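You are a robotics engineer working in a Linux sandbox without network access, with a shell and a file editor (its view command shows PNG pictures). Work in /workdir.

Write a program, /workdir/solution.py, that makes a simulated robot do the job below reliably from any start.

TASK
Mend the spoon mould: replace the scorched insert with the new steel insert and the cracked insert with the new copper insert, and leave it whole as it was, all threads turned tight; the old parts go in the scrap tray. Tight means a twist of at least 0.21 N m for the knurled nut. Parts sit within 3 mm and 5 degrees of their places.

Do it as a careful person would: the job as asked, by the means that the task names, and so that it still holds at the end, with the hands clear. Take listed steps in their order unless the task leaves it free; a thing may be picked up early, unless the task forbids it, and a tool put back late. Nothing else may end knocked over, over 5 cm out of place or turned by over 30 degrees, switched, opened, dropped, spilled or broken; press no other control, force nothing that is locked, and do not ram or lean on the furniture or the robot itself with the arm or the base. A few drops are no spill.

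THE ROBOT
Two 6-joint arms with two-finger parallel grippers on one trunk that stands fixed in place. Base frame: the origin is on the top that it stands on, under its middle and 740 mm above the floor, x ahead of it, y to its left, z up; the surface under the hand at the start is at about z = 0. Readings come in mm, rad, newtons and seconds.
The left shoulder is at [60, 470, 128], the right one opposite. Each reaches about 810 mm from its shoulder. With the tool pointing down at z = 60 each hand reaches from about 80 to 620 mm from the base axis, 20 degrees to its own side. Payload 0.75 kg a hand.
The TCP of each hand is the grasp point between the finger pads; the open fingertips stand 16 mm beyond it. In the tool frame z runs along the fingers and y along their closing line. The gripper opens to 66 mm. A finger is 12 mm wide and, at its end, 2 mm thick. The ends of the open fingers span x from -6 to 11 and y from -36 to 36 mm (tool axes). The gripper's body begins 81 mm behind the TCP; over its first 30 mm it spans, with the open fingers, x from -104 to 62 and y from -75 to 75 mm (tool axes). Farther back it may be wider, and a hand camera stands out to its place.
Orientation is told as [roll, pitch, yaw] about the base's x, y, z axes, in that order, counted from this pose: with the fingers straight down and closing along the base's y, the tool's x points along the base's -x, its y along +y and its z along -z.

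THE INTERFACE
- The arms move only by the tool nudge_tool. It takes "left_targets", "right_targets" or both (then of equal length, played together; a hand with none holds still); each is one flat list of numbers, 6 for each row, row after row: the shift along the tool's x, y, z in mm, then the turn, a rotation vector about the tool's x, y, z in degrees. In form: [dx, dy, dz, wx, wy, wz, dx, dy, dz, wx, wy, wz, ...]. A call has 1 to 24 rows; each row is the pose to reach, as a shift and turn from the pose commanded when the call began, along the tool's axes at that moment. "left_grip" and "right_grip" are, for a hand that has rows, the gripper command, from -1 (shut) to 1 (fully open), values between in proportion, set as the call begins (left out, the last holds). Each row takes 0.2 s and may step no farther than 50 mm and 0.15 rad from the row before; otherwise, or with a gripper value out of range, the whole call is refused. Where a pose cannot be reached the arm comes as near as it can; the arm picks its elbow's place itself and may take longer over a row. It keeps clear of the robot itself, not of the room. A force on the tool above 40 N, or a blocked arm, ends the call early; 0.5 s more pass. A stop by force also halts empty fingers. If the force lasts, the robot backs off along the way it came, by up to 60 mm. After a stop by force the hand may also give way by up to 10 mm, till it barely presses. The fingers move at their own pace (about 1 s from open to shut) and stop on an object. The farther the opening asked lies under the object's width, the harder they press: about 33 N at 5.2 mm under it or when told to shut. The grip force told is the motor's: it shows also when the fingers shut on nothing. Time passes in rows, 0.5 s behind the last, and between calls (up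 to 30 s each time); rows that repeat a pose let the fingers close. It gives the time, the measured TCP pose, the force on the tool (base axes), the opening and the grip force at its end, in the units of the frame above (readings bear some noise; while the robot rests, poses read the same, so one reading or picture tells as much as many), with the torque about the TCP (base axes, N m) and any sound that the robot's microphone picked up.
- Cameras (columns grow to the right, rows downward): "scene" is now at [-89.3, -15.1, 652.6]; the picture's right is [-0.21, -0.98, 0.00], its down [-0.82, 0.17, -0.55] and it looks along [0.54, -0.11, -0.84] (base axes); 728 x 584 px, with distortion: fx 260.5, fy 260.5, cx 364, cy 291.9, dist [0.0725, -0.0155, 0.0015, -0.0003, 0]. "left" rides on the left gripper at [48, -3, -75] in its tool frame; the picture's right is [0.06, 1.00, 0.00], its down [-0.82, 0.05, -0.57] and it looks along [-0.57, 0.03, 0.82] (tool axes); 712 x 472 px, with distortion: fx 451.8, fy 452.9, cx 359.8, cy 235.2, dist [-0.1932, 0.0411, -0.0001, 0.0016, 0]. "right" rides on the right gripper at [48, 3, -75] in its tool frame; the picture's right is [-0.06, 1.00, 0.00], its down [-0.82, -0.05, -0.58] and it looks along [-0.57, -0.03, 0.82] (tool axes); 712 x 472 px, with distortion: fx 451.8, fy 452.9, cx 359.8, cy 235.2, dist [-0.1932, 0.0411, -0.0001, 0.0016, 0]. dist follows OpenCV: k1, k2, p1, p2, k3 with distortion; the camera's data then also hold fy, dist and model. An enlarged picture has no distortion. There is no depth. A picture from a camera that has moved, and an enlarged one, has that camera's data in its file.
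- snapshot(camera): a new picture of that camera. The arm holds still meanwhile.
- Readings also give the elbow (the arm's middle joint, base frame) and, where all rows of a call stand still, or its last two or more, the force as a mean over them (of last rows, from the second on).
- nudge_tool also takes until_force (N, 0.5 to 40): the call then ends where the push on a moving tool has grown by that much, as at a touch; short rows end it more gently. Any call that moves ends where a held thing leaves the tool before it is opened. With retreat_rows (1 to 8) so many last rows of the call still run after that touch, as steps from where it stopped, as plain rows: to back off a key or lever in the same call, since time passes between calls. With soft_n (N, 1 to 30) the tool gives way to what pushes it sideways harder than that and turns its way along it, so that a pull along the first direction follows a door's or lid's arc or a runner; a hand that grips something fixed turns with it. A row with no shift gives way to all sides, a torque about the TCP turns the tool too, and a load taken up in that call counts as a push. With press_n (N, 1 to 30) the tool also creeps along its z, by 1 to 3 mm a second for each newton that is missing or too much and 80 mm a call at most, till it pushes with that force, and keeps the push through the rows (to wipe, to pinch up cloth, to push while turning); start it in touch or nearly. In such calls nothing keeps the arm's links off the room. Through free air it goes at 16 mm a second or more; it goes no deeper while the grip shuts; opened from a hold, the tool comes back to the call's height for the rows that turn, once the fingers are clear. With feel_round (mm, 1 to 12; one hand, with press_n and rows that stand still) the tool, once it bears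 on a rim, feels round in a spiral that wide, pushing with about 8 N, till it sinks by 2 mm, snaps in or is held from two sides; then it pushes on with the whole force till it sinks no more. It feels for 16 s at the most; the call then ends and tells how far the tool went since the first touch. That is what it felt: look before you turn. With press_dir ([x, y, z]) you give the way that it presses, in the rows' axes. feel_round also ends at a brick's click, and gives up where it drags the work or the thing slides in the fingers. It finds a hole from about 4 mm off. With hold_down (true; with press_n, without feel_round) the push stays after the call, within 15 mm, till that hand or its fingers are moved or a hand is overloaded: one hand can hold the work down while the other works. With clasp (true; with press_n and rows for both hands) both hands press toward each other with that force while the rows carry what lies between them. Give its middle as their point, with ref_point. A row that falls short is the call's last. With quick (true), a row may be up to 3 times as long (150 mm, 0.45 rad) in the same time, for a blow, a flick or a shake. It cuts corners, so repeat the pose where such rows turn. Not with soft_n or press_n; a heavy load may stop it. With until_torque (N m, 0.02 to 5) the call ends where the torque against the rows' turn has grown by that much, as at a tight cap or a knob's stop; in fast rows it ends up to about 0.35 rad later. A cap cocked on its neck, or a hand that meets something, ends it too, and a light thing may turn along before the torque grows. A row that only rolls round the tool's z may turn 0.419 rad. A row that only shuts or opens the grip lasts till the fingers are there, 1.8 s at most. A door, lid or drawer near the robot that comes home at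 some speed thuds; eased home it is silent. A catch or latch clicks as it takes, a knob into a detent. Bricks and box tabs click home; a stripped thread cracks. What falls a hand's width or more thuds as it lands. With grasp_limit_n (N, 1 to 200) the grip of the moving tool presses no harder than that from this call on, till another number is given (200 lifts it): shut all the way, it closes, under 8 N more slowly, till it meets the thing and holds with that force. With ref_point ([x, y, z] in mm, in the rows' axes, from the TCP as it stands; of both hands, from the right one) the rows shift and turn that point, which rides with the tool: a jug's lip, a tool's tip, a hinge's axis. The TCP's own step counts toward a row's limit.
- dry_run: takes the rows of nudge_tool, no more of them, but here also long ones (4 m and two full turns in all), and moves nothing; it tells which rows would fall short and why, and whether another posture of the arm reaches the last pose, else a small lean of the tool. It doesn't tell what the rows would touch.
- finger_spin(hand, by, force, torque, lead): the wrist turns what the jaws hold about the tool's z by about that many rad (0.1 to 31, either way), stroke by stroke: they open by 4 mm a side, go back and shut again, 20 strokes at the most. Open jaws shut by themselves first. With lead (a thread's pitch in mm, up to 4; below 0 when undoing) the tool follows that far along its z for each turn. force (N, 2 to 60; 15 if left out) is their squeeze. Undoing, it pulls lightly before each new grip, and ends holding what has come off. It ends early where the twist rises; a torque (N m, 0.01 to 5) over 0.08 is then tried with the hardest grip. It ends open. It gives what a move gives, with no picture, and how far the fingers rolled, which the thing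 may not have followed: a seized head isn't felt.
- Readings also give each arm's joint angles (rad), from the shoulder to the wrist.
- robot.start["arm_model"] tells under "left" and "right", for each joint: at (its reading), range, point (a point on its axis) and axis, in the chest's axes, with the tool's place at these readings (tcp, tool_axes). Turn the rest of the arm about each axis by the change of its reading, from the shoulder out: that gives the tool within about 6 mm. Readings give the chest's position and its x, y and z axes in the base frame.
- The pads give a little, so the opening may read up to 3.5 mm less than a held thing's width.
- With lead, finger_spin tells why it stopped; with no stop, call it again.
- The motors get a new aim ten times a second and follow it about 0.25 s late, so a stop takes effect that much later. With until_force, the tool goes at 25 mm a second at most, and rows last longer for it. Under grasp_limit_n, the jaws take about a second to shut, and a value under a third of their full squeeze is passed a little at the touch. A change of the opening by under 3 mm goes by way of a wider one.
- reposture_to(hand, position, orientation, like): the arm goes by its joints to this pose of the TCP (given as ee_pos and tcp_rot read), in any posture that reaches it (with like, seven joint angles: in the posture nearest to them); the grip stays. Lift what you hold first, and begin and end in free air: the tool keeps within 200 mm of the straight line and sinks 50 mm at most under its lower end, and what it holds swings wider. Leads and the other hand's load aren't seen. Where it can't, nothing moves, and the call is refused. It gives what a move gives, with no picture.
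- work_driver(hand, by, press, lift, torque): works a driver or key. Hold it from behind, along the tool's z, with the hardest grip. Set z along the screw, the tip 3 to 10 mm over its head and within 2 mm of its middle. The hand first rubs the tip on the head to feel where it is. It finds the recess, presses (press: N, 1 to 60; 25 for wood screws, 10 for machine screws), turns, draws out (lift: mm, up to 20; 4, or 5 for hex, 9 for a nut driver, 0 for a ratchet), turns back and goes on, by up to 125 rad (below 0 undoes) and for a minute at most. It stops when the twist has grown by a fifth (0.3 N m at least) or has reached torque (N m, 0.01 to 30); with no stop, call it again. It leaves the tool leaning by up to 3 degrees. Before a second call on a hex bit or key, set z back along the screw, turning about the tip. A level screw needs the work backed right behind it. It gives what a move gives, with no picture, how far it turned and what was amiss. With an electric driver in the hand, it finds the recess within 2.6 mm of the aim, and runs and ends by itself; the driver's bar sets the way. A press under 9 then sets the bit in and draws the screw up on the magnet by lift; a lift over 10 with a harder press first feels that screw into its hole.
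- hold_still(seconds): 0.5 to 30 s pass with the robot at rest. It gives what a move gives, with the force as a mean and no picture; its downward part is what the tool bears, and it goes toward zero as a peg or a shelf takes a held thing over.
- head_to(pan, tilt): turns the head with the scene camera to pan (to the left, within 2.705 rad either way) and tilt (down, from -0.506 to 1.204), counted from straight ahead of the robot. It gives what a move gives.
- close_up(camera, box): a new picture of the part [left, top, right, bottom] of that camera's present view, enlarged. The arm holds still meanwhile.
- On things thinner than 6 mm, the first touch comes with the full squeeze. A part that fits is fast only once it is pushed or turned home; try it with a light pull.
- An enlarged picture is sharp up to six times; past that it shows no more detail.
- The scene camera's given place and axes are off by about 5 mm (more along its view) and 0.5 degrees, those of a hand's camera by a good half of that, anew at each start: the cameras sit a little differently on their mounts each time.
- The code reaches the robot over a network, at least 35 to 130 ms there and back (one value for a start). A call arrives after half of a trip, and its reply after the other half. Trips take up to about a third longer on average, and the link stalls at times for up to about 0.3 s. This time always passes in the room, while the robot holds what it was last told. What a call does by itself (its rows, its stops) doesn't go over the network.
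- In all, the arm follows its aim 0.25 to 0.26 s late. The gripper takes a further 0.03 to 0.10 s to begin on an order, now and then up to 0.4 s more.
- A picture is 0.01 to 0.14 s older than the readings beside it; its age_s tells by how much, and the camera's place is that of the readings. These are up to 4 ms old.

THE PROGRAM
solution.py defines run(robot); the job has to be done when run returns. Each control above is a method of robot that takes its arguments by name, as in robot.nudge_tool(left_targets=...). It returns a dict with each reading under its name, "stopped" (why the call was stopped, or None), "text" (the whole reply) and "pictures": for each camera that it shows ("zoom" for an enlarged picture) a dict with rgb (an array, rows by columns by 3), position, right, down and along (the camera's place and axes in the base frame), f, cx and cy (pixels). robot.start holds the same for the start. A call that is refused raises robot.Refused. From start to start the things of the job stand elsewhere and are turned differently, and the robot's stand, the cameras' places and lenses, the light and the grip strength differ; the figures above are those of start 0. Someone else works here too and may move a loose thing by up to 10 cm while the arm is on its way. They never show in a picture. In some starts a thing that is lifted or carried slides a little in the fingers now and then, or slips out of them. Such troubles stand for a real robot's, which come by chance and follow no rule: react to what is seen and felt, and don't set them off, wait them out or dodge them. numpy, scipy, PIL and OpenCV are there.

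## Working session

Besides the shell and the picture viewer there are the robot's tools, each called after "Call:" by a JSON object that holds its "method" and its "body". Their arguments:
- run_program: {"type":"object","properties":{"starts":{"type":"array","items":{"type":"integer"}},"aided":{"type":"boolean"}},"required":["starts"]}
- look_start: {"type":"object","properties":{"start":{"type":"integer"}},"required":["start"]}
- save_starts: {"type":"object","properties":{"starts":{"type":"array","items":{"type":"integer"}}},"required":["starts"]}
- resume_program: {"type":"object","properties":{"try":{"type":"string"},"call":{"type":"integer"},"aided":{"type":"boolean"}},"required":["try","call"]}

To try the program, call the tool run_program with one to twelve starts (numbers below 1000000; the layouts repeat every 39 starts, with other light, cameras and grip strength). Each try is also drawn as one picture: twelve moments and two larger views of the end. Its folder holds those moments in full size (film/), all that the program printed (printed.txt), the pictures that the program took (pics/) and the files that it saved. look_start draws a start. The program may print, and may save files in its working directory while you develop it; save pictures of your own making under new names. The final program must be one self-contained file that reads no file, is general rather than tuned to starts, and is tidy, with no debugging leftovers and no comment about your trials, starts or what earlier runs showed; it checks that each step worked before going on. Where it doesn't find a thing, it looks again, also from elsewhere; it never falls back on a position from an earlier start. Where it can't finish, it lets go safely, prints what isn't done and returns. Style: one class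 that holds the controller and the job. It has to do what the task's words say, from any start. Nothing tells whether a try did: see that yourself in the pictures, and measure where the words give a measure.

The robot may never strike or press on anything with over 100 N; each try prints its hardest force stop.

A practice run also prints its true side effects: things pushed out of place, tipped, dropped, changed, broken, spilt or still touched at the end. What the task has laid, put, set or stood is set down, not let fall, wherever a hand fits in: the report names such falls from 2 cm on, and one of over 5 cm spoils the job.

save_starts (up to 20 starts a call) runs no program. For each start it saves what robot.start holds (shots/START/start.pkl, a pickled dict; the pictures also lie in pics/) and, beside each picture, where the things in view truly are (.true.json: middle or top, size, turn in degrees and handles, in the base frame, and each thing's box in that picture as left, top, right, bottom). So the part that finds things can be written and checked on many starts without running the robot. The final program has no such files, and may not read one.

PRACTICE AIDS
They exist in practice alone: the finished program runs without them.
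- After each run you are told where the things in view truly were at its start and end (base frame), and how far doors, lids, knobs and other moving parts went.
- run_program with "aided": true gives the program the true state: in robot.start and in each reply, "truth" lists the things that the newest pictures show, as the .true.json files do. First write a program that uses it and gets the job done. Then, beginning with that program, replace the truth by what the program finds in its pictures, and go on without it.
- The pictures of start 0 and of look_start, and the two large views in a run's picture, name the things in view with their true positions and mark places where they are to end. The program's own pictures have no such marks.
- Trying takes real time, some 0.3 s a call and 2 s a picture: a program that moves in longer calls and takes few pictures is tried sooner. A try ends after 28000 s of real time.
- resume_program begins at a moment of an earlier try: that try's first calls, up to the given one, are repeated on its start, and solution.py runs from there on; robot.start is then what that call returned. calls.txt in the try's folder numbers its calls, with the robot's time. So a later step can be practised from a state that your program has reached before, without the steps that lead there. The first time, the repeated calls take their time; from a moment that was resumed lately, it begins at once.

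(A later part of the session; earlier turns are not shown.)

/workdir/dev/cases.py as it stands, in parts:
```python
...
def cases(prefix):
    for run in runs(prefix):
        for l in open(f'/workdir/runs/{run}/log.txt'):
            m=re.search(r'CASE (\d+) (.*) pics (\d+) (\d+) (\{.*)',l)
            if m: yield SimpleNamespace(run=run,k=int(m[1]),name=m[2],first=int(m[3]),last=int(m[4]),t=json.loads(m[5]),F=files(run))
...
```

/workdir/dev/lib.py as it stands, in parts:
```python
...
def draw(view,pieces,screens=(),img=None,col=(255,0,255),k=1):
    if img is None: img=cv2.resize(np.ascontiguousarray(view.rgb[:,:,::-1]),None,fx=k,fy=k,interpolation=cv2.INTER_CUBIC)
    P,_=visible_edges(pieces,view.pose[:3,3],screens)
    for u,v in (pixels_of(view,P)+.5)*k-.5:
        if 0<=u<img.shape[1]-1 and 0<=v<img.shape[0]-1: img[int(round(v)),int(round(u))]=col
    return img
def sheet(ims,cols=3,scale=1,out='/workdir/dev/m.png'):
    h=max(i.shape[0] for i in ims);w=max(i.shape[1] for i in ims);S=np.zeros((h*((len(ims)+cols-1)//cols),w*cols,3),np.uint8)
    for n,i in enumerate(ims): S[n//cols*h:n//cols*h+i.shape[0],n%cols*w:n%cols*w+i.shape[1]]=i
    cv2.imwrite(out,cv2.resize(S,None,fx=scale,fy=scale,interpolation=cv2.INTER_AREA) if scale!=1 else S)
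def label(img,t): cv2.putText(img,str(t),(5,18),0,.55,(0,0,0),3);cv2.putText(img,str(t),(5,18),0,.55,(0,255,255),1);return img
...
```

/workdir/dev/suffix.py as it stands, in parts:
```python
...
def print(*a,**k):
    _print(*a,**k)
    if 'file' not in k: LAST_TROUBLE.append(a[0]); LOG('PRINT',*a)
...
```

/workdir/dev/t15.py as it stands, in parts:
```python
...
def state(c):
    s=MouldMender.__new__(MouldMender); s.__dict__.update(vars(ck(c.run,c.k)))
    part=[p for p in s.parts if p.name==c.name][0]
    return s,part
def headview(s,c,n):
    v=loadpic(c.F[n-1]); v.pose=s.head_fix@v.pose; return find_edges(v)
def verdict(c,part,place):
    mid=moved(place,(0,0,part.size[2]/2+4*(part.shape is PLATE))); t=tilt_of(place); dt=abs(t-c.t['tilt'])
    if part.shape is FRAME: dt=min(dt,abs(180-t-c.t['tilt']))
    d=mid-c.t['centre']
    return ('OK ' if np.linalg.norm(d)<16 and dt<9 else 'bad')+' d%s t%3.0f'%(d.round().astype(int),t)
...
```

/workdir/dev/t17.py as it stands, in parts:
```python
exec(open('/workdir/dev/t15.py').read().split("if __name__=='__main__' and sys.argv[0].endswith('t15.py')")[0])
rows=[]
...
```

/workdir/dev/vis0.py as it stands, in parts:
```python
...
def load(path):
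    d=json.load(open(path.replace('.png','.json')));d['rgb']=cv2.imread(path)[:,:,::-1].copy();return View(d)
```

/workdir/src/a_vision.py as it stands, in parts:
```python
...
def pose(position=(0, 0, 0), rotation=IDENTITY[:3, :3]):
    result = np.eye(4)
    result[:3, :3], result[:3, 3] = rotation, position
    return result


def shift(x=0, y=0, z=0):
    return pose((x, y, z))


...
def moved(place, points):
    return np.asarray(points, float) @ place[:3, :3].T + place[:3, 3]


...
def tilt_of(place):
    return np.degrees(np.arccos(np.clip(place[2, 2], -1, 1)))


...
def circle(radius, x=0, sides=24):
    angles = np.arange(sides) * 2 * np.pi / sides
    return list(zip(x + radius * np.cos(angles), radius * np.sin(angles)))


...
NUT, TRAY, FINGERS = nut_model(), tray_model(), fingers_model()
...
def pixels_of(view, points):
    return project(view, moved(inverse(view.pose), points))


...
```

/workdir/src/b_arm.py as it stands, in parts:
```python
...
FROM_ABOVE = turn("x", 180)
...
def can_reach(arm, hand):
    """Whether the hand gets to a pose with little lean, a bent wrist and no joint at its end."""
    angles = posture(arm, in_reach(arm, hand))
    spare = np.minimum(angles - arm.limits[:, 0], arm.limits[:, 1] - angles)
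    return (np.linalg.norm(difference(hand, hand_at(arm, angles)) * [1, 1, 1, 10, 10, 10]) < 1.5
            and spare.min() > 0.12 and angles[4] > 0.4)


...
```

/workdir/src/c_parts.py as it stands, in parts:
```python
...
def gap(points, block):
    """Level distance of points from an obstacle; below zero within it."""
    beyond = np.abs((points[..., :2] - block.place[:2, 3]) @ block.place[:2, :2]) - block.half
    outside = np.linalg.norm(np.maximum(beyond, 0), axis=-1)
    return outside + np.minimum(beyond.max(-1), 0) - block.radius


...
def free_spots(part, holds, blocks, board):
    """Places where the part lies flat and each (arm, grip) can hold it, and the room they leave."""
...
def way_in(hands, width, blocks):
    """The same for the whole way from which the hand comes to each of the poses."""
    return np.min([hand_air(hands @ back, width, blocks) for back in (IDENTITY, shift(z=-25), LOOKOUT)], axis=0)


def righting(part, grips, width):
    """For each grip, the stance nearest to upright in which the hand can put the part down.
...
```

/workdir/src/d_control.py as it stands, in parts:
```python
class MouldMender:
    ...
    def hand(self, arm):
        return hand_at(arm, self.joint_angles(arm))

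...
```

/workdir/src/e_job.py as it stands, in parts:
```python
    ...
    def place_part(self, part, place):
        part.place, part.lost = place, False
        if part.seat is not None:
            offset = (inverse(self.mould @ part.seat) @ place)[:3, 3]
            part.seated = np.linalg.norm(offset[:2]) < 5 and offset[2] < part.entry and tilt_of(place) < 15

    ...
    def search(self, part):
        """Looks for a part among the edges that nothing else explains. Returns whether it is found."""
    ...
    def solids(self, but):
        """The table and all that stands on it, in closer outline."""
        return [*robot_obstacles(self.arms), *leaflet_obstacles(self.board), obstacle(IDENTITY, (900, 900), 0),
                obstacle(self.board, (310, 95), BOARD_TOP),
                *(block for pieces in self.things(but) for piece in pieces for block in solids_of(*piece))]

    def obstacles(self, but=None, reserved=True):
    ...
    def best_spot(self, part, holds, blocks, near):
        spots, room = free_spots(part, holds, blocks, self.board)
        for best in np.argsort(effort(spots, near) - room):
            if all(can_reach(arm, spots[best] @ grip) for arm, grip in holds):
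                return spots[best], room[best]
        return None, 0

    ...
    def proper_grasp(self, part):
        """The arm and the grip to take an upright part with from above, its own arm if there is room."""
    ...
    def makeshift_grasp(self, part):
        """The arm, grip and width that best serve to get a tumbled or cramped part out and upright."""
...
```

```bash
cd /workdir; cat dev/suffix.py; cat dev/build.py; cat dev/ck.py; cat dev/t15.py; cat dev/sub.py; cat dev/stats.py; cat dev/drop.py
```

```text
# ======================================================== dev only
import pickle, time, io, base64, traceback, zlib
np.set_printoptions(suppress=True, precision=1, linewidth=200, sign=' ')
SHAPES=dict(BOLSTER=BOLSTER,INSERT=INSERT,FRAME=FRAME,PLATE=PLATE,NUT=NUT,TRAY=TRAY,FINGERS=FINGERS,BOARD=BOARD,GRIPPER=GRIPPER)
def sname(o):
    for k,v in SHAPES.items():
        if o is v: return k
class P(pickle.Pickler):
    def persistent_id(s,o): return sname(o)
class U(pickle.Unpickler):
    def persistent_load(s,k): return SHAPES[k]
class Spy:
    def __init__(s, robot): s.robot=robot; s.start=robot.start; s.Refused=robot.Refused; s.n=0; s.pics=0; s.log=[]; s.truth=[]; s.seen={}
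    def __getattr__(s, name):
        f=getattr(s.robot,name)
        def g(**k):
            r=f(**k); s.n+=1; s.pics+=len(r.get('pictures') or ())
            if r.get('pictures') and r.get('truth'):
                s.truth=r['truth']; held=[a.held.name for a in D.arms if a.held]
                for t in s.truth:
                    if 'centre' in t and t['name']!='knurled nut':
                        o=s.seen.get(t['name']); s.seen[t['name']]=(t,t['name'] in held)
                        if o and not o[1] and t['name'] not in held and np.linalg.norm(np.subtract(o[0]['centre'],t['centre']))>8: LOG('MOVED',t['name'],o[0]['centre'],o[0].get('yaw'),'->',t['centre'],t.get('yaw'),'tilt',t.get('tilt'))
            s.log.append((name,k,{a:b for a,b in r.items() if a not in('pictures',)}))
            if r.get('stopped'): LOG('STOPPED',r['stopped'])
            snd=[l for l in r['text'].split('\n') if 'sound' in l.lower() or 'heard' in l.lower()]
            if snd: LOG('SOUND',snd)
            return r
        return g
LAST_TROUBLE=[]; _print=print
def print(*a,**k):
    _print(*a,**k)
    if 'file' not in k: LAST_TROUBLE.append(a[0]); LOG('PRINT',*a)
FITS=[]; D=None; T0=time.time()
def LOG(*a):
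    with open('log.txt','a') as f: print('%4d %5.0f p%d'%(D.robot.n,D.readings['clock'],D.robot.pics),*a,file=f)
_fit=fit
def fit(view,pieces,pivot,spread,screens=(),tries=2000):
    m,s=_fit(view,pieces,pivot,spread,screens,tries)
    FITS.append(dict(pic=getattr(view,'index',-1),pose=view.pose,pieces=[(sname(a),b) for a,b in pieces],screens=[(sname(a),b) for a,b in screens],motion=m,score=s,pivot=pivot,spread=spread,tries=tries,opening=getattr(view,'opening',None),mount=getattr(view,'mount',None)))
    return m,s
def six(A): return '%s %s'%(A[:3,3],np.degrees(Rotation.from_matrix(A[:3,:3]).as_euler('xyz')))
class Dev(MouldMender):
    tm=None
    def true_of(s,part):
        T=s.robot.truth
        for t in T:
            if t['name']=='mould bolster': s.tm=shift(*t['centre'][:2],6)@turn('z',t['yaw'])
        if s.tm is None or s.mould is None: return ''
        c=[t for t in T if t['name']==('knurled nut' if part.shape is NUT else part.name)]
        if not c: return ''
        here=(inverse(s.mould)@(part.place if not any(a.held is part for a in s.arms) else [s.hand(a)@a.in_hand for a in s.arms if a.held is part][0]))[:3,3]
        ps=[(moved(inverse(s.tm),[*t['centre'][:2],t['foot_top_z'][0]]),t) for t in c]
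        p,t=min(ps,key=lambda q:np.linalg.norm(q[0]-here))
        return 'TRUE %s yaw %d tilt %s'%(p,(t['yaw']-yaw_of(s.tm)+180)%360-180,t.get('tilt'))
    def rel(s,place): return six(inverse(s.mould)@place)
    def glance(s,arm):
        v=super().glance(arm); v.index=s.robot.pics; v.opening=s.opening(arm); v.mount=arm.mount; return v
    def scan(s,c,r):
        v=super().scan(c,r); v.index=s.robot.pics; return v
    def sight(s,arm):
        before=s.hand(arm); n=len(FITS)
        try: return super().sight(arm)
        finally:
            d=difference(s.hand(arm),before)
            LOG(' sight',arm.side,['%.2f'%f['score'] for f in FITS[n:]],'fix',d[:3],np.degrees(d[3:]),*(('held',s.rel(s.hand(arm)@arm.in_hand),s.true_of(arm.held)) if arm.held else ()))
    def check_grip(s,arm,view):
        n=len(FITS); part=arm.held
        try: return super().check_grip(arm,view)
        finally: LOG(' grip',['%.2f'%f['score'] for f in FITS[n:]],six(arm.in_hand@part.grip),'w',s.opening(arm),'at',s.rel(s.hand(arm)@arm.in_hand),s.true_of(part))
    def observe(s,arm,part,near):
        try: return super().observe(arm,part,near)
        finally: LOG(' observe',part.name,'%.2f'%FITS[-1]['score'],s.rel(part.place),s.true_of(part))
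    def locate(s,part):
        try: return super().locate(part)
        finally: LOG(' locate',part.name,['%.2f'%f['score'] for f in FITS[-4:]],*((s.rel(part.place),s.true_of(part)) if part.place is not None else ()))
    def feel(s,arm,path,*a,**k):
        n=s.robot.n; z=s.hand(arm)[2,3]; z0=s.reading(arm)[2,3]; r=super().feel(arm,path,*a,**k)
        LOG(' feel',r,'plan',np.array([hand_at(arm,a)[2,3]-z for a in path[:s.robot.n-n]]),'got',np.array([c[2][arm.side+'_ee_pos'][2]-z0 for c in s.robot.log[n:]]),'F',np.array([c[2][arm.side+'_wrist_force'][2] for c in s.robot.log[n:]]).round().astype(int))
        return r
    def settle(s,arm,goal,tolerance=0.55,lever=40):
        n=s.robot.n; d0=difference(goal,s.hand(arm)); super().settle(arm,goal,tolerance,lever); d=difference(goal,s.hand(arm))
        LOG(' settle',s.robot.n-n,d0[:3],'->',d[:3],np.degrees(d[3:]),'sag',arm.sag*1000)
    def travel(s,arm,goal,opening=None):
        super().travel(arm,goal,opening); LOG(' travel',arm.side,goal[:3,3],'miss',difference(goal,s.hand(arm))[:3])
    def roll(s,arm,end,*a,**k):
        r=super().roll(arm,end,*a,**k); LOG(' roll',end,'q %.3f'%arm.angles[5],'w',s.opening(arm),s.readings[arm.side+'_grasp_force'],'z %.1f'%s.hand(arm)[2,3],'T',s.readings[arm.side+'_ft_torque'][2],r or ''); return r
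    drops=0; drop_next=False
    def drive(s,arm,path,free,opening=None):
        if arm.held and len(path)>9 and free and (s.drop_next or DROP and s.drops<4 and RNG.random()<DROP):
            part=arm.held
            blocks=[obstacle(s.mould,(125,45),0),outline_of(s.tray),*map(outline_of,s.loose())]
            places=[hand_at(arm,a)@arm.in_hand for a in path]
            over=[k for k,p in enumerate(places[:-1]) if k and min(gap(moved(p,footprint(part)),b).min() for b in blocks)<3]
            k=RNG.choice(over) if over else RNG.integers(1,len(path)-1); s.drops+=1; s.drop_next=False
            super().drive(arm,path[:k+1],False); LOG('DROP',part.name,s.rel(s.held_at(arm)),'over',len(over),'of',len(path))
            try: s.send(arm,[arm.aim],min(66,s.opening(arm)+9)); s.send(arm,[arm.aim@shift(z=-30)]); s.send(arm,[arm.aim],0)
            finally: raise RuntimeError('dropped on purpose')
        return super().drive(arm,path,free,opening)
    def checkpoint(s,k):
        last=max([i+1 for i,c in enumerate(s.robot.log) if c[0]=='nudge_tool'],default=0)
        open('ck_%02d_%d.pkl'%(k,last+BASE),'wb').write(s.save())
    def recognise(s,view,part,guess):
        r=super().recognise(view,part,guess)
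        if part.lost and r[1]>.35: LOG('  recognise',view.index,'%.2f'%r[1],s.rel(r[0]))
        return r
    def find_mould(s):
        n=len(FITS); m=s.mould
        try: return super().find_mould()
        finally: LOG(' find_mould',['%.2f'%f['score'] for f in FITS[n:]][:8],*(() if m is None else (six(inverse(m)@s.mould),)))
    def save(s):
        st={k:v for k,v in s.__dict__.items() if k not in('robot','readings')}
        if st['head'] is not None: st['head']=SimpleNamespace(**{k:v for k,v in vars(st['head']).items() if k not in('rgb','masked')})
        b=io.BytesIO(); P(b).dump(st); return b.getvalue()
    def steps(s): return super().steps()[FIRST:LAST]
    def recover(s):
        LOG('RECOVER',repr(LAST_TROUBLE[-1:])); super().recover()
    def tighten(s,nut,*a):
        n=s.robot.n
        try: super().tighten(nut,*a)
        finally: LOG(' twist',[c[2][nut.arm.side+'_ft_torque'][2] for c in s.robot.log[n:] if c[0]=='nudge_tool' and len(c[1].get(nut.arm.side+'_targets',()))==6 and abs(c[1][nut.arm.side+'_targets'][5]-3)<1e-3])
    def lift(s,arm,rise):
        n=s.robot.n; a=s.hand(arm); r=super().lift(arm,rise); LOG(' lift',r,s.robot.n-n,rise,difference(s.hand(arm),a)[:3],'sag',arm.sag*1000); return r
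    def attempt(s,name,step,*args):
        k=([n[0] for n in MouldMender.steps(s)]+[name]).index(name)
        s.checkpoint(k)
        LOG('=====',k,name,'real %.0f'%(time.time()-T0))
        return super().attempt(name,step,*args)
def run(robot):
    global D,RNG
    RNG=np.random.default_rng(int(robot.start['pictures']['scene']['rgb'].sum()) if robot.start.get('pictures') else 1)
    D=Dev.__new__(Dev); D.robot=Spy(robot); D.readings=robot.start
    if STATE: D.__dict__.update(U(io.BytesIO(zlib.decompress(base64.b64decode(STATE)))).load())
    else: D.__init__(D.robot)
    try: (EXPERIMENT or Dev.mend)(D)
    except Exception as e:
        LOG(traceback.format_exc()); print('FAILED',repr(e)[:150])
    finally:
        print('calls',D.robot.n,'clock',D.readings['clock'],'real %.0f'%(time.time()-T0))
        pickle.dump(dict(log=D.robot.log,fits=FITS),open('log.pkl','wb'))
EXPERIMENT=None; DROP=0
"""build.py final | dev [last] [exp] | resume RUN STEP [last] [exp]"""
import sys,glob,base64,zlib,os
src=''.join(open(f).read() for f in sorted(glob.glob('/workdir/src/[a-z]_*.py')))
a=sys.argv[1:]
if a[0]!='final':
    first,state,base=0,'',0
    if a[0]=='resume':
        first=int(a[2]); f=glob.glob(f'/workdir/runs/{a[1]}/ck_{first:02d}_*.pkl')[0]
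        state=base64.b64encode(zlib.compress(open(f,'rb').read())).decode(); base=int(f[:-4].split('_')[-1]); print('try',a[1],'call',base); a=a[2:]
    src+=open('/workdir/dev/suffix.py').read()+f'FIRST,LAST,BASE,STATE={first},{int(a[1]) if len(a)>1 else 99},{base},{state!r}\n'
    if len(a)>2: src+=open(a[2]).read()
compile(src,'solution.py','exec'); open('/workdir/solution.py','w').write(src)
exec(open('/workdir/dev/lib.py').read())
import io
SH=dict(BOLSTER=BOLSTER,INSERT=INSERT,FRAME=FRAME,PLATE=PLATE,NUT=NUT,TRAY=TRAY,FINGERS=FINGERS,BOARD=BOARD,GRIPPER=GRIPPER)
class U(pickle.Unpickler):
    def persistent_load(s,k): return SH[k]
def ck(run,k): return SimpleNamespace(**U(open(glob.glob(f'/workdir/runs/{run}/ck_{k:02d}_*.pkl')[0],'rb')).load())
exec(open('/workdir/dev/ck.py').read())
exec(open('/workdir/dev/cases.py').read().split("if __name__")[0].split('\n',1)[1])
exec(''.join(open(f).read() for f in sorted(glob.glob('/workdir/src/[de]_*.py'))))
cv2.setNumThreads(1)
def state(c):
    s=MouldMender.__new__(MouldMender); s.__dict__.update(vars(ck(c.run,c.k)))
    part=[p for p in s.parts if p.name==c.name][0]
    return s,part
def headview(s,c,n):
    v=loadpic(c.F[n-1]); v.pose=s.head_fix@v.pose; return find_edges(v)
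def verdict(c,part,place):
    mid=moved(place,(0,0,part.size[2]/2+4*(part.shape is PLATE))); t=tilt_of(place); dt=abs(t-c.t['tilt'])
    if part.shape is FRAME: dt=min(dt,abs(180-t-c.t['tilt']))
    d=mid-c.t['centre']
    return ('OK ' if np.linalg.norm(d)<16 and dt<9 else 'bad')+' d%s t%3.0f'%(d.round().astype(int),t)
if __name__=='__main__' and sys.argv[0].endswith('t15.py'):
  for n,c in enumerate([c for p in sys.argv[1].split(',') for c in cases(p)]):
    if n%int(sys.argv[3])!=int(sys.argv[2]) or c.t['tilt']<3: continue
    s,part=state(c); t0=time.time(); v=headview(s,c,c.first+1); b=without(v,s.things(part))
    G=sweep_tumbled(b,part.shape,stances_of(part),part.colour,robot_obstacles(s.arms)+leaflet_obstacles(s.board)[1:],14); t1=time.time()
    solids=s.solids(part); R=[]
    for i,g in enumerate(G):
        for g in brought_to_rest(part.shape,g,v.pose[:3,3],solids):
            sp=(4,4,4,10,5,3) if part.long else (3,3,3,9,9,9)
            pl,sc=max((refine(v,part.shape,g@turn('z',a),g@shift(z=part.size[2]/2),[sp],s.pieces(part),3000) for a in ((0,180) if part.shape is INSERT else (0,))),key=score_of)
            R.append((i,pl,sc,evidence(v,part.shape,pl,s.pieces(part)),evidence(b,part.shape,pl,s.pieces(part)),colour_share(v,part.colour,part.shape,pl),air(moved(pl,part.shape.points),solids).min(),verdict(c,part,pl)))
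    pickle.dump(R,open(f'/tmp/hyp_{c.run}_{c.k}.pkl','wb'))
    R.sort(key=lambda r:-(r[3][0]+r[3][1]-.9)*r[3][2])
    print(c.run[4:],c.k,c.name[:7],c.t['tilt'],'%.0f+%.0fs'%(t1-t0,time.time()-t1),*['| #%d %.2f %.2f %d m%.2f c%.2f a%.0f %s'%(r[0],*r[3],r[4][1],r[5],r[6],r[7]) for r in R[:1]],'| firstOK',next((k for k,r in enumerate(R) if verdict(c,part,r[1])[:2]=='OK'),None),flush=True)
def sub(f,a,b,n=1):
    s=open(f).read(); assert s.count(a)>=1,(f,a); assert n==0 or s.count(a)==n,(f,a,s.count(a)); open(f,'w').write(s.replace(a,b))
A,B,C,D,E=['/workdir/src/'+x for x in('a_vision.py','b_arm.py','c_parts.py','d_control.py','e_job.py')]
S='/workdir/dev/suffix.py'
def truth_of(s,part,near):
    s.true_of(part)
    c=[t for t in s.robot.truth if t['name']==('knurled nut' if part.shape is NUT else part.name)]
    fix=s.mould@inverse(s.tm)
    if part.shape is NUT:
        o=[n for n in s.nuts if n is not part][0]
        c=[t for t in c if np.linalg.norm(moved(fix,t['centre'])[:2]-o.place[:2,3])>12]
    if not c: return None,None
    t=c[0]; return t,fix@shift(*t['centre'][:2],t['foot_top_z'][0])@turn('z',t['yaw'])
CASE=[30]
def cycle(s,part,goal,times):
    for n in range(times):
        try:
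            arm=s.pick(part); s.drop_next=True
            g=goal(part,n)
            if g is None: s.park(arm)
            else: s.travel(arm,min((g@turn('z',a)@inverse(arm.in_hand) for a in (0,180)),key=lambda h:abs(wrist_roll(arm,h)[1])))
            s.drop_next=False; s.park(arm); continue
        except (RuntimeError,ValueError,s.robot.Refused) as e:
            s.drop_next=False; LOG('TROUBLE',e); dropped='purpose' in str(e) or 'left the tool' in str(e)
        try:
            for a in s.arms:
                if not a.resting: s.get_clear(a)
                if a.held: s.park(a)
            s.rest(*s.arms)
            near=part.place; s.scan(*TABLE_VIEWS[0]); first=s.robot.pics
            t,place=truth_of(s,part,near)
            LOG('LANDED' if dropped else 'LEFT',part.name,t and (t['tilt'],t['foot_top_z'],s.rel(place)))
            if t is None: part.place=None; return
            if t['tilt']>3 or not dropped:
                s.checkpoint(CASE[0]); s.scan((*near[:2,3],20),200); s.scan(t['centre'],160+40*part.long)
                arm=min(s.arms,key=lambda a:distance_from(a,place)+80*(a is s.left))
                s.travel(arm,shift(*t['centre'][:2],t['centre'][2]+95)@POINTING_DOWN@turn('z',0)@shift(x=17),66); s.glance(arm)
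                LOG('CASE',CASE[0],part.name,'pics',first,s.robot.pics,json.dumps(t)); CASE[0]+=1
            if part.shape is INSERT and part.seat is not None and False: pass
            part.place,part.lost,part.seated=place,False,False
            if t['tilt']>3: return
        except (RuntimeError,ValueError,s.robot.Refused) as e:
            LOG('TROUBLE2',e); return
    try:
        if part.place[2,3]>12 or np.abs(moved(inverse(s.mould),part.place[:3,3])[:2]/[140,70]).max()<1: s.park(s.pick(part))
    except (RuntimeError,ValueError,s.robot.Refused) as e:
        LOG('TROUBLE3',e)
        for a in s.arms:
            if not a.resting: s.get_clear(a)
import json
def EXPERIMENT(s):
    steps=MouldMender.steps(s)
    for k in (0,1): s.attempt(*steps[k])
    over=lambda p,n: s.mould@p.seat@shift(z=p.entry+22)
    Dev.review=lambda s:None
    for k in (2,3,4,5,6):
        if not s.attempt(*steps[k]): return
    tray=lambda p,n: over(p,n) if distance_to(p.place,[outline_of(s.tray)])<30 else s.tray.place@shift(z=100)
    for p in (s.scorched,s.cracked): cycle(s,p,tray,3)
    for p in (s.steel,s.copper): cycle(s,p,lambda p,n: over(p,n) if np.linalg.norm((over(p,n)-p.place)[:2,3])>60 else None,3)
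    for p in (s.frame,s.plate): cycle(s,p,lambda p,n: over(p,n) if np.linalg.norm((over(p,n)-p.place)[:2,3])>60 else None,3)
    print('done')
DROP=0.2
```

```bash
cd /workdir; cat dev/cases.py dev/lib.py; ls runs | tr '\n' ' '; ls dev; ls shots | tr '\n' ' '; cat dev/t11.py
```

```text
exec(open('/workdir/dev/ck.py').read())
import re
def cases(prefix):
    for run in runs(prefix):
        for l in open(f'/workdir/runs/{run}/log.txt'):
            m=re.search(r'CASE (\d+) (.*) pics (\d+) (\d+) (\{.*)',l)
            if m: yield SimpleNamespace(run=run,k=int(m[1]),name=m[2],first=int(m[3]),last=int(m[4]),t=json.loads(m[5]),F=files(run))
if __name__=='__main__' and len(sys.argv)>1 and sys.argv[0].endswith('cases.py'):
    ims=[]
    for c in cases(sys.argv[1]):
        if len(sys.argv)>2 and not re.search(sys.argv[2],c.name): continue
        for n in (c.last-1,c.last):
            v=loadpic(c.F[n-1]); u=pixels_of(v,[c.t['centre']])[0]
            r=(c.t['size'][0]*.6+22)*v.focal[0]/np.linalg.norm(v.pose[:3,3]-c.t['centre'])
            im=cv2.getRectSubPix(np.ascontiguousarray(v.rgb[:,:,::-1]),(int(2*r),int(2*r)),tuple(u.astype(float)))
            im=cv2.resize(im,(220,220),interpolation=cv2.INTER_CUBIC)
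            if 'nut' in c.name: im=(255*(im/255.)**.55).astype(np.uint8)
            ims.append(label(im,'%s/%d t%d'%(c.run[9:],c.k,c.t['tilt'])))
    sheet(ims,6)
import sys,pickle,json,glob,time,os
exec(''.join(open(f).read() for f in sorted(glob.glob('/workdir/src/[abc]_*.py'))))
np.set_printoptions(suppress=True,precision=1,linewidth=220)
def loadpic(path):
    d=json.load(open(path.replace('.png','.json')));d['rgb']=cv2.imread(path)[:,:,::-1].copy();return make_view(d)
def pic(run,n): return loadpic(glob.glob(f'/workdir/runs/{run}/pics/{n:03d}_*.png')[0])
def draw(view,pieces,screens=(),img=None,col=(255,0,255),k=1):
    if img is None: img=cv2.resize(np.ascontiguousarray(view.rgb[:,:,::-1]),None,fx=k,fy=k,interpolation=cv2.INTER_CUBIC)
    P,_=visible_edges(pieces,view.pose[:3,3],screens)
    for u,v in (pixels_of(view,P)+.5)*k-.5:
        if 0<=u<img.shape[1]-1 and 0<=v<img.shape[0]-1: img[int(round(v)),int(round(u))]=col
    return img
def sheet(ims,cols=3,scale=1,out='/workdir/dev/m.png'):
    h=max(i.shape[0] for i in ims);w=max(i.shape[1] for i in ims);S=np.zeros((h*((len(ims)+cols-1)//cols),w*cols,3),np.uint8)
    for n,i in enumerate(ims): S[n//cols*h:n//cols*h+i.shape[0],n%cols*w:n%cols*w+i.shape[1]]=i
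    cv2.imwrite(out,cv2.resize(S,None,fx=scale,fy=scale,interpolation=cv2.INTER_AREA) if scale!=1 else S)
def label(img,t): cv2.putText(img,str(t),(5,18),0,.55,(0,0,0),3);cv2.putText(img,str(t),(5,18),0,.55,(0,255,255),1);return img
def truepose(t): return shift(*t['centre'][:2],t['centre'][2]-t['size'][2]/2)@turn('z',t['yaw'])
def err(a,b,sym=360): return np.r_[a[:3,3]-b[:3,3],(yaw_of(a)-yaw_of(b)+sym/2)%sym-sym/2]
def runs(prefix): return sorted((os.path.basename(r) for r in glob.glob(f'/workdir/runs/{prefix}_*')),key=lambda r:int(r.split('start')[1]))
def assembled(M): return [(BOLSTER,M),(FRAME,M@shift(z=29)),(PLATE,M@shift(z=45)),(NUT,M@shift(102,0,61)),(NUT,M@shift(-102,0,61))]
def files(run): return [f for f in sorted(glob.glob(f'/workdir/runs/{run}/pics/*.png'),key=lambda f:int(os.path.basename(f).split('_')[0])) if not os.path.basename(f).startswith('000_')]
def collected(run):
    d=pickle.load(open(f'/workdir/runs/{run}/log.pkl','rb'));F=files(run)[1:]
    for r,f in zip(d['rec'],F): r['file']=f
    return d['truth'],{r['tag']:r for r in d['rec']}
001_start0 003_start0 004_start6 005_start6 006_start6 007_start6 008_start6 009_start6 010_start2 010_start6 011_start0 012_start0 013_start0 014_start1 014_start10 014_start13 014_start17 014_start19 014_start2 014_start3 014_start4 014_start5 014_start7 014_start8 014_start9 015_start19 015_start6 016_start17 016_start19 016_start2 016_start3 016_start6 016_start8 017_start6 018_start6 019_start6 020_start6 021_start6 022_start6 023_start0 023_start1 023_start10 023_start17 023_start19 023_start2 023_start3 023_start4 023_start5 023_start7 023_start8 023_start9 024_start0 025_start11 025_start12 025_start13 025_start14 025_start15 025_start16 025_start17 025_start19 025_start4 025_start6 025_start7 025_start8 026_start0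 026_start13 026_start15 026_start2 026_start5 026_start9 027_start1 027_start10 027_start18 027_start3 027_start4 027_start7 base.py
build.py
cases.py
ck.py
collect.py
drop.py
e24.py
ex.py
fing.py
g0.png
g1.png
g2.png
g3.png
geo.py
geo2.py
id1.py
id2.py
id3.py
id4.py
id5.py
jl.py
kin.py
lay.py
leaf.png
lib.py
m.png
m1.png
mk.sh
mont.py
o0.png
o1.png
o2.png
o4.png
o6.png
obs.py
ov.png
p0.png
p1.png
p1.py
p2.py
p3.py
p4.py
pecks.py
show.py
slides.py
spy.py
src_023
src_025
stair.py
stats.py
sub.py
suffix.py
t1.py
t10.py
t11.py
t12.py
t13.py
t14.py
t15.py
t16.py
t17.py
t2.py
t3.py
t4.py
t5.py
t6.py
t7.py
t8.py
t9.py
top.py
vis0.py
vis1.py
0 1 10 11 12 13 14 15 16 17 18 19 2 3 4 5 6 7 8 9 exec(open('/workdir/dev/lib.py').read())
run=sys.argv[1]; a,b=int(sys.argv[2]),int(sys.argv[3])
L=pickle.load(open(f'/workdir/runs/{run}/log.pkl','rb'))['log']
np.set_printoptions(precision=3)
for i in range(a,b+1):
    n,k,r=L[i-1]
    if n!='nudge_tool': print(i,n); continue
    side='left' if 'left_targets' in k else 'right'
    t=np.array(k[side+'_targets']).reshape(-1,6)
    print(i,side,len(t),t[-1].round(1),'pos',r[side+'_ee_pos'],'q',r[side+'_joint angles'],'F',r[side+'_wrist_force'],'T',r[side+'_ft_torque'][2],'w',r[side+'_width'],r['stopped'] or '')
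```

```bash
cd /workdir; cat > dev/t18.py <<'EOF'
exec(open('/workdir/dev/t15.py').read().split("if __name__=='__main__' and sys.argv[0].endswith('t15.py')")[0])
def upgrade(s):
    s.chance=np.random.default_rng(0)
    for a in s.arms:
        if not hasattr(a,'width'): a.width=0; a.makeshift=False
    for b in s.relay:
        if not hasattr(b,'bottom'): b.bottom=-np.inf
class Off(MouldMender):
    def views(s,near=None):
        for k,n in enumerate((s.c.first+1,s.c.first)):
            s.used=k; yield headview(s,s.c,n),True
    def scan(s,centre,reach):
        if np.linalg.norm(np.subtract(centre,s.c.t['centre'])[:2])<90: return headview(s,s.c,s.c.first+2)
        return headview(s,s.c,(s.c.first+1,s.c.first)[s.used])
def off(c):
    s,part=state(c); s.__class__=Off; s.c=c; upgrade(s); return s,part
if __name__=='__main__' and sys.argv[0].endswith('t18.py'):
  for n,c in enumerate([c for p in sys.argv[1].split(',') for c in cases(p)]):
    if n%int(sys.argv[3])!=int(sys.argv[2]): continue
    s,part=off(c); t0=time.time(); part.lost=True; part.seated=False
    ok=s.search(part); t1=time.time()
    print(c.run,c.k,c.name[:7],c.t['tilt'],'%.0fs'%(t1-t0),ok,s.used,verdict(c,part,part.place) if ok else '',flush=True)
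    if ok: pickle.dump(part.place,open(f'/tmp/found_{c.run}_{c.k}.pkl','wb'))
EOF
(OMP_NUM_THREADS=1 timeout 570 python dev/t18.py 026,027 0 2 > /tmp/a0.txt 2>&1 &) ; OMP_NUM_THREADS=1 timeout 570 python dev/t18.py 026,027 1 2 > /tmp/a1.txt 2>&1; cat /tmp/a0.txt /tmp/a1.txt
```

```text
026_start0 30 left nu 168 7s True 0 OK  d[-7 -2  1] t169
026_start2 30 left nu 180 8s True 0 OK  d[  5 -11  -1] t180
026_start5 30 left nu 47 7s True 0 OK  d[-2 -1 -2] t 47
026_start9 30 left nu 47 7s True 0 OK  d[ 8  2 -3] t 47
026_start13 30 left nu 180 8s True 0 OK  d[13  5 -1] t178
026_start15 30 left nu 180 7s True 0 OK  d[-8  6  3] t179
027_start1 30 scorche 18 17s True 0 OK  d[0 1 0] t 18
027_start1 32 steel i 11 25s True 0 OK  d[ 2  1 -2] t 10
027_start1 34 retaine 176 21s True 0 OK  d[-1  1  0] t  4
027_start1 36 sprue p 0 25s True 0 bad d[  1   1 -11] t179
027_start3 30 scorche 105 18s True 0 OK  d[ 4  6 -4] t104
027_start3 32 steel i 5 24s True 0 OK  d[ 2  7 -1] t  6
027_start3 34 retaine 13 20s True 0 OK  d[ 3  7 -1] t 12
027_start4 30 scorche 7 12s True 0 OK  d[-7 -9  1] t  7
027_start4 32 steel i 180 24s True 0 OK  d[-4 -8 -4] t179
027_start4 34 retaine 57 21s True 0 OK  d[-8 -9  1] t 57
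027_start7 30 scorche 105 19s True 0 OK  d[ 9  4 -6] t106
027_start7 32 copper  6 19s True 0 OK  d[ 6  4 -3] t  5
027_start7 34 sprue p 0 18s True 0 OK  d[ 11   3 -11] t  0
027_start10 30 scorche 121 14s True 0 OK  d[ 1 10 -7] t121
027_start10 32 steel i 19 24s True 0 OK  d[-3 12 -3] t 20
027_start10 34 sprue p 6 25s True 0 OK  d[-4 13 -1] t  6
027_start18 31 cracked 22 25s True 0 OK  d[-1 -2 -6] t 22
027_start18 33 copper  6 16s True 0 OK  d[-5  1  0] t  5
026_start0 31 right n 90 7s True 0 OK  d[-5 -2 -3] t 90
026_start2 31 right n 90 7s True 0 OK  d[  5 -11  -3] t 90
026_start5 31 right n 180 8s True 0 OK  d[-3 -1 -1] t180
026_start9 31 right n 180 8s True 0 OK  d[12 -1 -7] t179
026_start13 31 right n 90 15s True 1 bad d[ 318 -453   -1] t123
026_start15 31 right n 180 8s True 0 OK  d[-8  5  1] t178
027_start1 31 cracked 12 26s True 0 OK  d[-2  3  4] t 11
027_start1 33 copper  180 12s True 0 bad d[ 85 -51  34] t 11
027_start1 35 sprue p 0 25s True 0 bad d[  1   1 -11] t179
027_start1 37 sprue p 0 24s True 0 bad d[  1   1 -11] t179
027_start3 31 cracked 105 27s True 0 OK  d[ 4  6 -4] t103
027_start3 33 copper  34 18s True 0 OK  d[ 2  7 -1] t 35
027_start3 35 sprue p 8 18s True 0 OK  d[ 3  7 -1] t  7
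027_start4 31 cracked 21 26s True 0 OK  d[ -6 -10  -1] t 20
027_start4 33 copper  6 16s True 0 OK  d[-8 -9  2] t  6
027_start4 35 sprue p 162 19s True 0 OK  d[-7 -9  0] t159
027_start7 31 steel i 23 26s True 0 bad d[ 12   2 -11] t 23
027_start7 33 retaine 5 21s True 0 bad d[ 12   3 -11] t  5
027_start7 35 sprue p 18 17s True 0 bad d[ 12   3 -11] t 16
027_start10 31 cracked 116 51s False 1 
027_start10 33 retaine 53 22s True 0 OK  d[-3 12 -1] t 53
027_start18 30 scorche 110 16s True 0 OK  d[-4  1 -1] t110
027_start18 32 steel i 6 25s True 0 OK  d[-8  2  2] t  7
027_start18 34 retaine 11 22s True 0 OK  d[-4  0 -4] t 13
```

```bash
cd /workdir; cat > dev/t19.py <<'EOF'
exec(open('/workdir/dev/t18.py').read().split("if __name__=='__main__' and sys.argv[0].endswith('t18.py')")[0])
ims=[]
for spec in sys.argv[1:]:
    run,k=spec.split(':'); c=[c for c in cases(run[:3]) if c.run==run and c.k==int(k)][0]
    s,part=off(c); f=f'/tmp/found_{c.run}_{c.k}.pkl'
    pl=pickle.load(open(f,'rb')) if os.path.exists(f) else None
    print(spec,c.t)
    for n in (c.first,c.first+2):
        v=headview(s,c,n); im=draw(v,[(part.shape,pl)] if pl is not None else [(NUT,shift(0,0,900))])
        u=pixels_of(v,[c.t['centre']])[0]; cv2.circle(im,tuple(u.astype(int)),45,(0,255,255),1)
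        ims.append(label(im,spec))
sheet(ims,4,0.62)
EOF
python dev/t19.py 026_start13:31 027_start1:33 027_start1:36 027_start10:31
```

```text
026_start13:31 {'name': 'knurled nut', 'centre': [69.0, -161.0, 14.0], 'size': [30.0, 30.0, 17.0], 'yaw': 136.0, 'tilt': 90, 'foot_top_z': [-6.0, 33.0]}
027_start1:33 {'name': 'copper insert', 'centre': [213.0, -66.0, 17.0], 'size': [72.0, 42.0, 23.0], 'yaw': -103.0, 'tilt': 180, 'foot_top_z': [6.0, 29.0]}
027_start1:36 {'name': 'sprue plate', 'centre': [158.0, -90.0, 13.0], 'size': [240.0, 56.0, 25.0], 'yaw': -90.0, 'tilt': 0, 'foot_top_z': [0.0, 25.0]}
027_start10:31 {'name': 'cracked insert', 'centre': [304.0, -319.0, 39.0], 'size': [72.0, 42.0, 23.0], 'yaw': 81.0, 'tilt': 116, 'foot_top_z': [2.0, 77.0]}
```

View /workdir/dev/m.png

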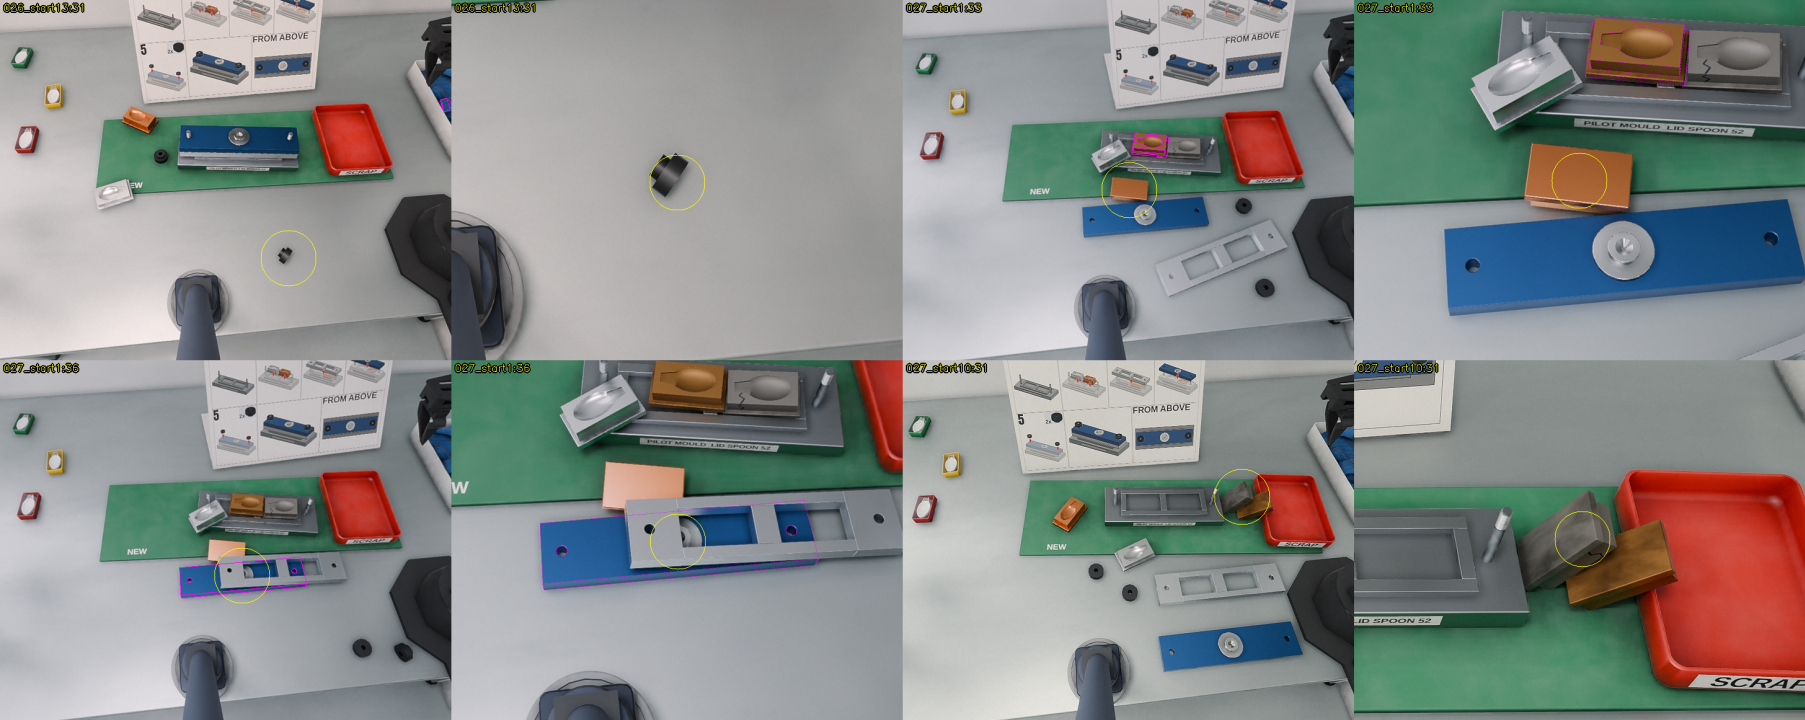

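```bash
cd /workdir; cat > dev/t20.py <<'EOF'
exec(open('/workdir/dev/t18.py').read().split("if __name__=='__main__' and sys.argv[0].endswith('t18.py')")[0])
for n,c in enumerate([c for p in sys.argv[1].split(',') for c in cases(p)]):
    if n%int(sys.argv[3])!=int(sys.argv[2]): continue
    f=f'/tmp/found_{c.run}_{c.k}.pkl'
    if not os.path.exists(f): continue
    s,part=off(c); t0=time.time(); s.place_part(part,pickle.load(open(f,'rb')))
    if verdict(c,part,part.place)[:2]!='OK' and c.run!='027_start7': continue
    out=[]
    for it in range(5):
        g=s.proper_grasp(part)
        if g: out.append('PROPER '+g[0].side[0]); break
        g=s.makeshift_grasp(part)
        if not g: out.append('NONE'); break
        arm,grip,w=g; hand=part.place@grip
        st=righting(part,[grip],w)[0][0]
        holds=[(arm,st@grip),(part.arm,part.grip)]
        spot,room=s.best_spot(part,holds,s.obstacles(part)+s.relay,shift(x=-100)@part.place)
        out.append('%s w%d lean%.0f air%.1f -> tilt%.0f lean%.0f room%.0f'%(arm.side[0],w,tilt_of(hand@FROM_ABOVE),way_in(hand[None],w,s.solids(part))[0],tilt_of(st),tilt_of(st@grip@FROM_ABOVE),room))
        if spot is None: break
        t=tilt_of(st)
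        if t<35: part.place=spot
        elif t<125 :
            ax=np.cross([0,0,1],st[:3,2]); ax/=np.linalg.norm(ax)
            R=pose(rotation=Rotation.from_rotvec(ax*np.radians((90 if part.shape is NUT else 104)-t)).as_matrix())@st
            R[2,3]-=moved(R,part.shape.points)[:,2].min(); part.place=spot@R
        else: out.append('STILL UPSIDE'); break
    print(c.run[4:],c.k,c.name[:7],c.t['tilt'],'%.0fs'%(time.time()-t0),' | '.join(out),flush=True)
EOF
(OMP_NUM_THREADS=1 timeout 550 python dev/t20.py 026,027 0 2 > /tmp/a0.txt 2>&1 &) ; OMP_NUM_THREADS=1 timeout 550 python dev/t20.py 026,027 1 2 > /tmp/a1.txt 2>&1; sleep 20; cat /tmp/a0.txt /tmp/a1.txt
```

```text
start0 30 left nu 168 6s r w29 lean24 air3.9 -> tilt93 lean57 room18 | r w29 lean10 air5.6 -> tilt26 lean54 room18 | PROPER r
start2 30 left nu 180 8s l w29 lean30 air2.6 -> tilt93 lean57 room25 | l w29 lean18 air3.7 -> tilt26 lean54 room25 | PROPER l
start5 30 left nu 47 3s l w29 lean27 air5.4 -> tilt1 lean21 room25 | PROPER r
start9 30 left nu 47 4s l w29 lean17 air5.7 -> tilt0 lean30 room25 | PROPER l
start13 30 left nu 180 8s l w29 lean28 air1.7 -> tilt93 lean57 room25 | l w29 lean30 air8.4 -> tilt3 lean57 room25 | PROPER l
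start15 30 left nu 180 5s l w29 lean31 air5.8 -> tilt93 lean57 room17 | l w29 lean30 air2.3 -> tilt3 lean57 room17 | PROPER r
start1 30 scorche 18 1s r w34 lean8 air12.5 -> tilt1 lean9 room5 | PROPER r
start1 32 steel i 11 1s r w34 lean10 air5.1 -> tilt0 lean0 room5 | PROPER r
start1 34 retaine 176 0s PROPER r
start3 30 scorche 105 4s r w23 lean17 air2.3 -> tilt36 lean54 room4 | r w23 lean14 air4.7 -> tilt36 lean54 room4 | r w23 lean17 air5.6 -> tilt37 lean54 room2 | r w23 lean22 air5.1 -> tilt33 lean57 room0
start3 32 steel i 5 0s PROPER r
start3 34 retaine 13 0s PROPER r
start4 30 scorche 7 0s PROPER r
start4 32 steel i 180 1s l w42 lean21 air4.9 -> tilt76 lean84 room0
start4 34 retaine 57 1s r w56 lean59 air5.1 -> tilt1 lean21 room18 | PROPER r
start7 30 scorche 105 1s r w23 lean18 air5.4 -> tilt34 lean57 room0
start7 32 copper  6 0s PROPER r
start7 34 sprue p 0 0s NONE
start10 30 scorche 121 1s r w23 lean32 air13.6 -> tilt27 lean63 room0
start10 32 steel i 19 1s r w34 lean20 air9.3 -> tilt0 lean0 room2 | PROPER r
start10 34 sprue p 6 0s PROPER r
start18 31 cracked 22 1s r w42 lean22 air7.3 -> tilt0 lean0 room0 | PROPER r
start18 33 copper  6 0s PROPER r
start0 31 right n 90 3s r w29 lean30 air4.8 -> tilt3 lean57 room18 | PROPER r
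start2 31 right n 90 7s r w29 lean10 air5.8 -> tilt44 lean36 room13 | l w29 lean30 air5.1 -> tilt3 lean57 room11 | l w29 lean10 air7.9 -> tilt1 lean9 room20 | PROPER r
start5 31 right n 180 6s r w29 lean30 air2.3 -> tilt93 lean57 room3 | r w29 lean18 air3.7 -> tilt26 lean54 room5 | PROPER r
start9 31 right n 180 3s NONE
start15 31 right n 180 6s r w29 lean32 air4.2 -> tilt93 lean57 room20 | r w29 lean33 air2.6 -> tilt3 lean57 room15 | PROPER r
start1 31 cracked 12 0s PROPER r
start3 31 cracked 105 4s r w23 lean24 air0.5 -> tilt36 lean54 room1 | l w23 lean17 air11.3 -> tilt33 lean57 room4 | l w34 lean10 air7.5 -> tilt1 lean9 room4 | l w34 lean10 air7.5 -> tilt1 lean9 room4 | l w34 lean10 air7.5 -> tilt1 lean9 room4
start3 33 copper  34 1s r w34 lean35 air3.8 -> tilt0 lean0 room4 | PROPER r
start3 35 sprue p 8 0s PROPER r
start4 31 cracked 21 1s r w34 lean20 air6.7 -> tilt0 lean0 room19 | PROPER r
start4 33 copper  6 0s PROPER r
start4 35 sprue p 162 1s r w56 lean36 air0.8 -> tilt66 lean84 room20 | r w56 lean14 air2.8 -> tilt18 lean72 room16 | PROPER r
start7 31 steel i 23 1s r w34 lean10 air2.9 -> tilt1 lean21 room0
start7 33 retaine 5 0s NONE
start7 35 sprue p 18 0s NONE
start10 33 retaine 53 1s r w16 lean52 air4.0 -> tilt21 lean69 room5 | PROPER r
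start18 30 scorche 110 1s r w23 lean22 air9.0 -> tilt29 lean63 room0
start18 32 steel i 6 0s PROPER r
start18 34 retaine 11 0s PROPER r
```

```bash
cd /workdir; cat dev/top.py | head -30; cat > dev/t21.py <<'EOF'
exec(open('/workdir/dev/t18.py').read().split("if __name__=='__main__' and sys.argv[0].endswith('t18.py')")[0])
def topview(blocks,spots,room):
    x,y=np.mgrid[560:-120:-2,420:-560:-2]; P=np.stack([x,y,0*x],-1).astype(float)
    im=np.full((*x.shape,3),235,np.uint8)
    for b in blocks: im[gap(P,b)<0]=(150,150,150) if b.top>0 else (200,200,200)
    for p,r in sorted(zip(spots,room),key=lambda t:t[1]): cv2.circle(im,(int((420-p[1,3])/2),int((560-p[0,3])/2)),2,(0,int(10*r),255-int(10*r)),-1)
    return im
ims=[]
for spec in sys.argv[1:]:
    run,k=spec.split(':'); c=[c for c in cases(run[:3]) if c.run==run and c.k==int(k)][0]
    s,part=off(c); s.place_part(part,pickle.load(open(f'/tmp/found_{c.run}_{c.k}.pkl','rb')))
    arm,grip,w=s.makeshift_grasp(part); st=righting(part,[grip],w)[0][0]
    for holds in ([(part.arm,part.grip)],[(arm,st@grip)],[(arm,st@grip),(part.arm,part.grip)]):
        B=s.obstacles(part,False); spots,room=free_spots(part,holds,B,s.board)
        ok=np.array([all(can_reach(a,p@g) for a,g in holds) for p in spots[::3]],bool)
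        print(spec,len(spots),ok.mean(),room[::3][ok].max(initial=0))
        ims.append(label(topview(B,spots[::3][ok],room[::3][ok]),spec+arm.side))
sheet(ims,3)
EOF
python dev/t21.py 027_start7:30 027_start18:30 027_start4:32
```

```text
from vis0 import *
ims=[]
for s in (0,1,2,4,7,9,13,17):
    v=View(pickle.load(open(f'../shots/{s}/start.pkl','rb'))['pictures']['scene'])
    X,Y=np.meshgrid(np.arange(560,-200,-2.),np.arange(560,-560,-2.),indexing='ij')
    uv=v.proj(app(inv(v.T),np.stack([X,Y,0*X],-1))).astype(np.float32)
    im=cv2.remap(v.rgb,uv[...,0],uv[...,1],cv2.INTER_CUBIC)
    for x in range(-100,501,100): cv2.line(im,(0,(560-x)//2),(560,(560-x)//2),(255,255,0) if x else (255,0,0),1)
    for y in range(-500,501,100): cv2.line(im,((560-y)//2,0),((560-y)//2,380),(255,255,0) if y else (255,0,0),1)
    ims.append(im[:,:,::-1])
cv2.imwrite('m.png',np.vstack([np.hstack(ims[i:i+2]) for i in range(0,8,2)]))
027_start7:30 536 1.0 25.0
027_start7:30 451 0.26490066225165565 25.0
027_start7:30 154 0.40384615384615385 18.5447891190818
027_start18:30 274 1.0 20.91053243795068
027_start18:30 23 0.75 6.448730346825414
027_start18:30 1 0.0 0.0
027_start4:32 531 1.0 25.0
027_start4:32 6906 0.5039096437880104 25.0
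027_start4:32 113 0.47368421052631576 15.819558348866096
```

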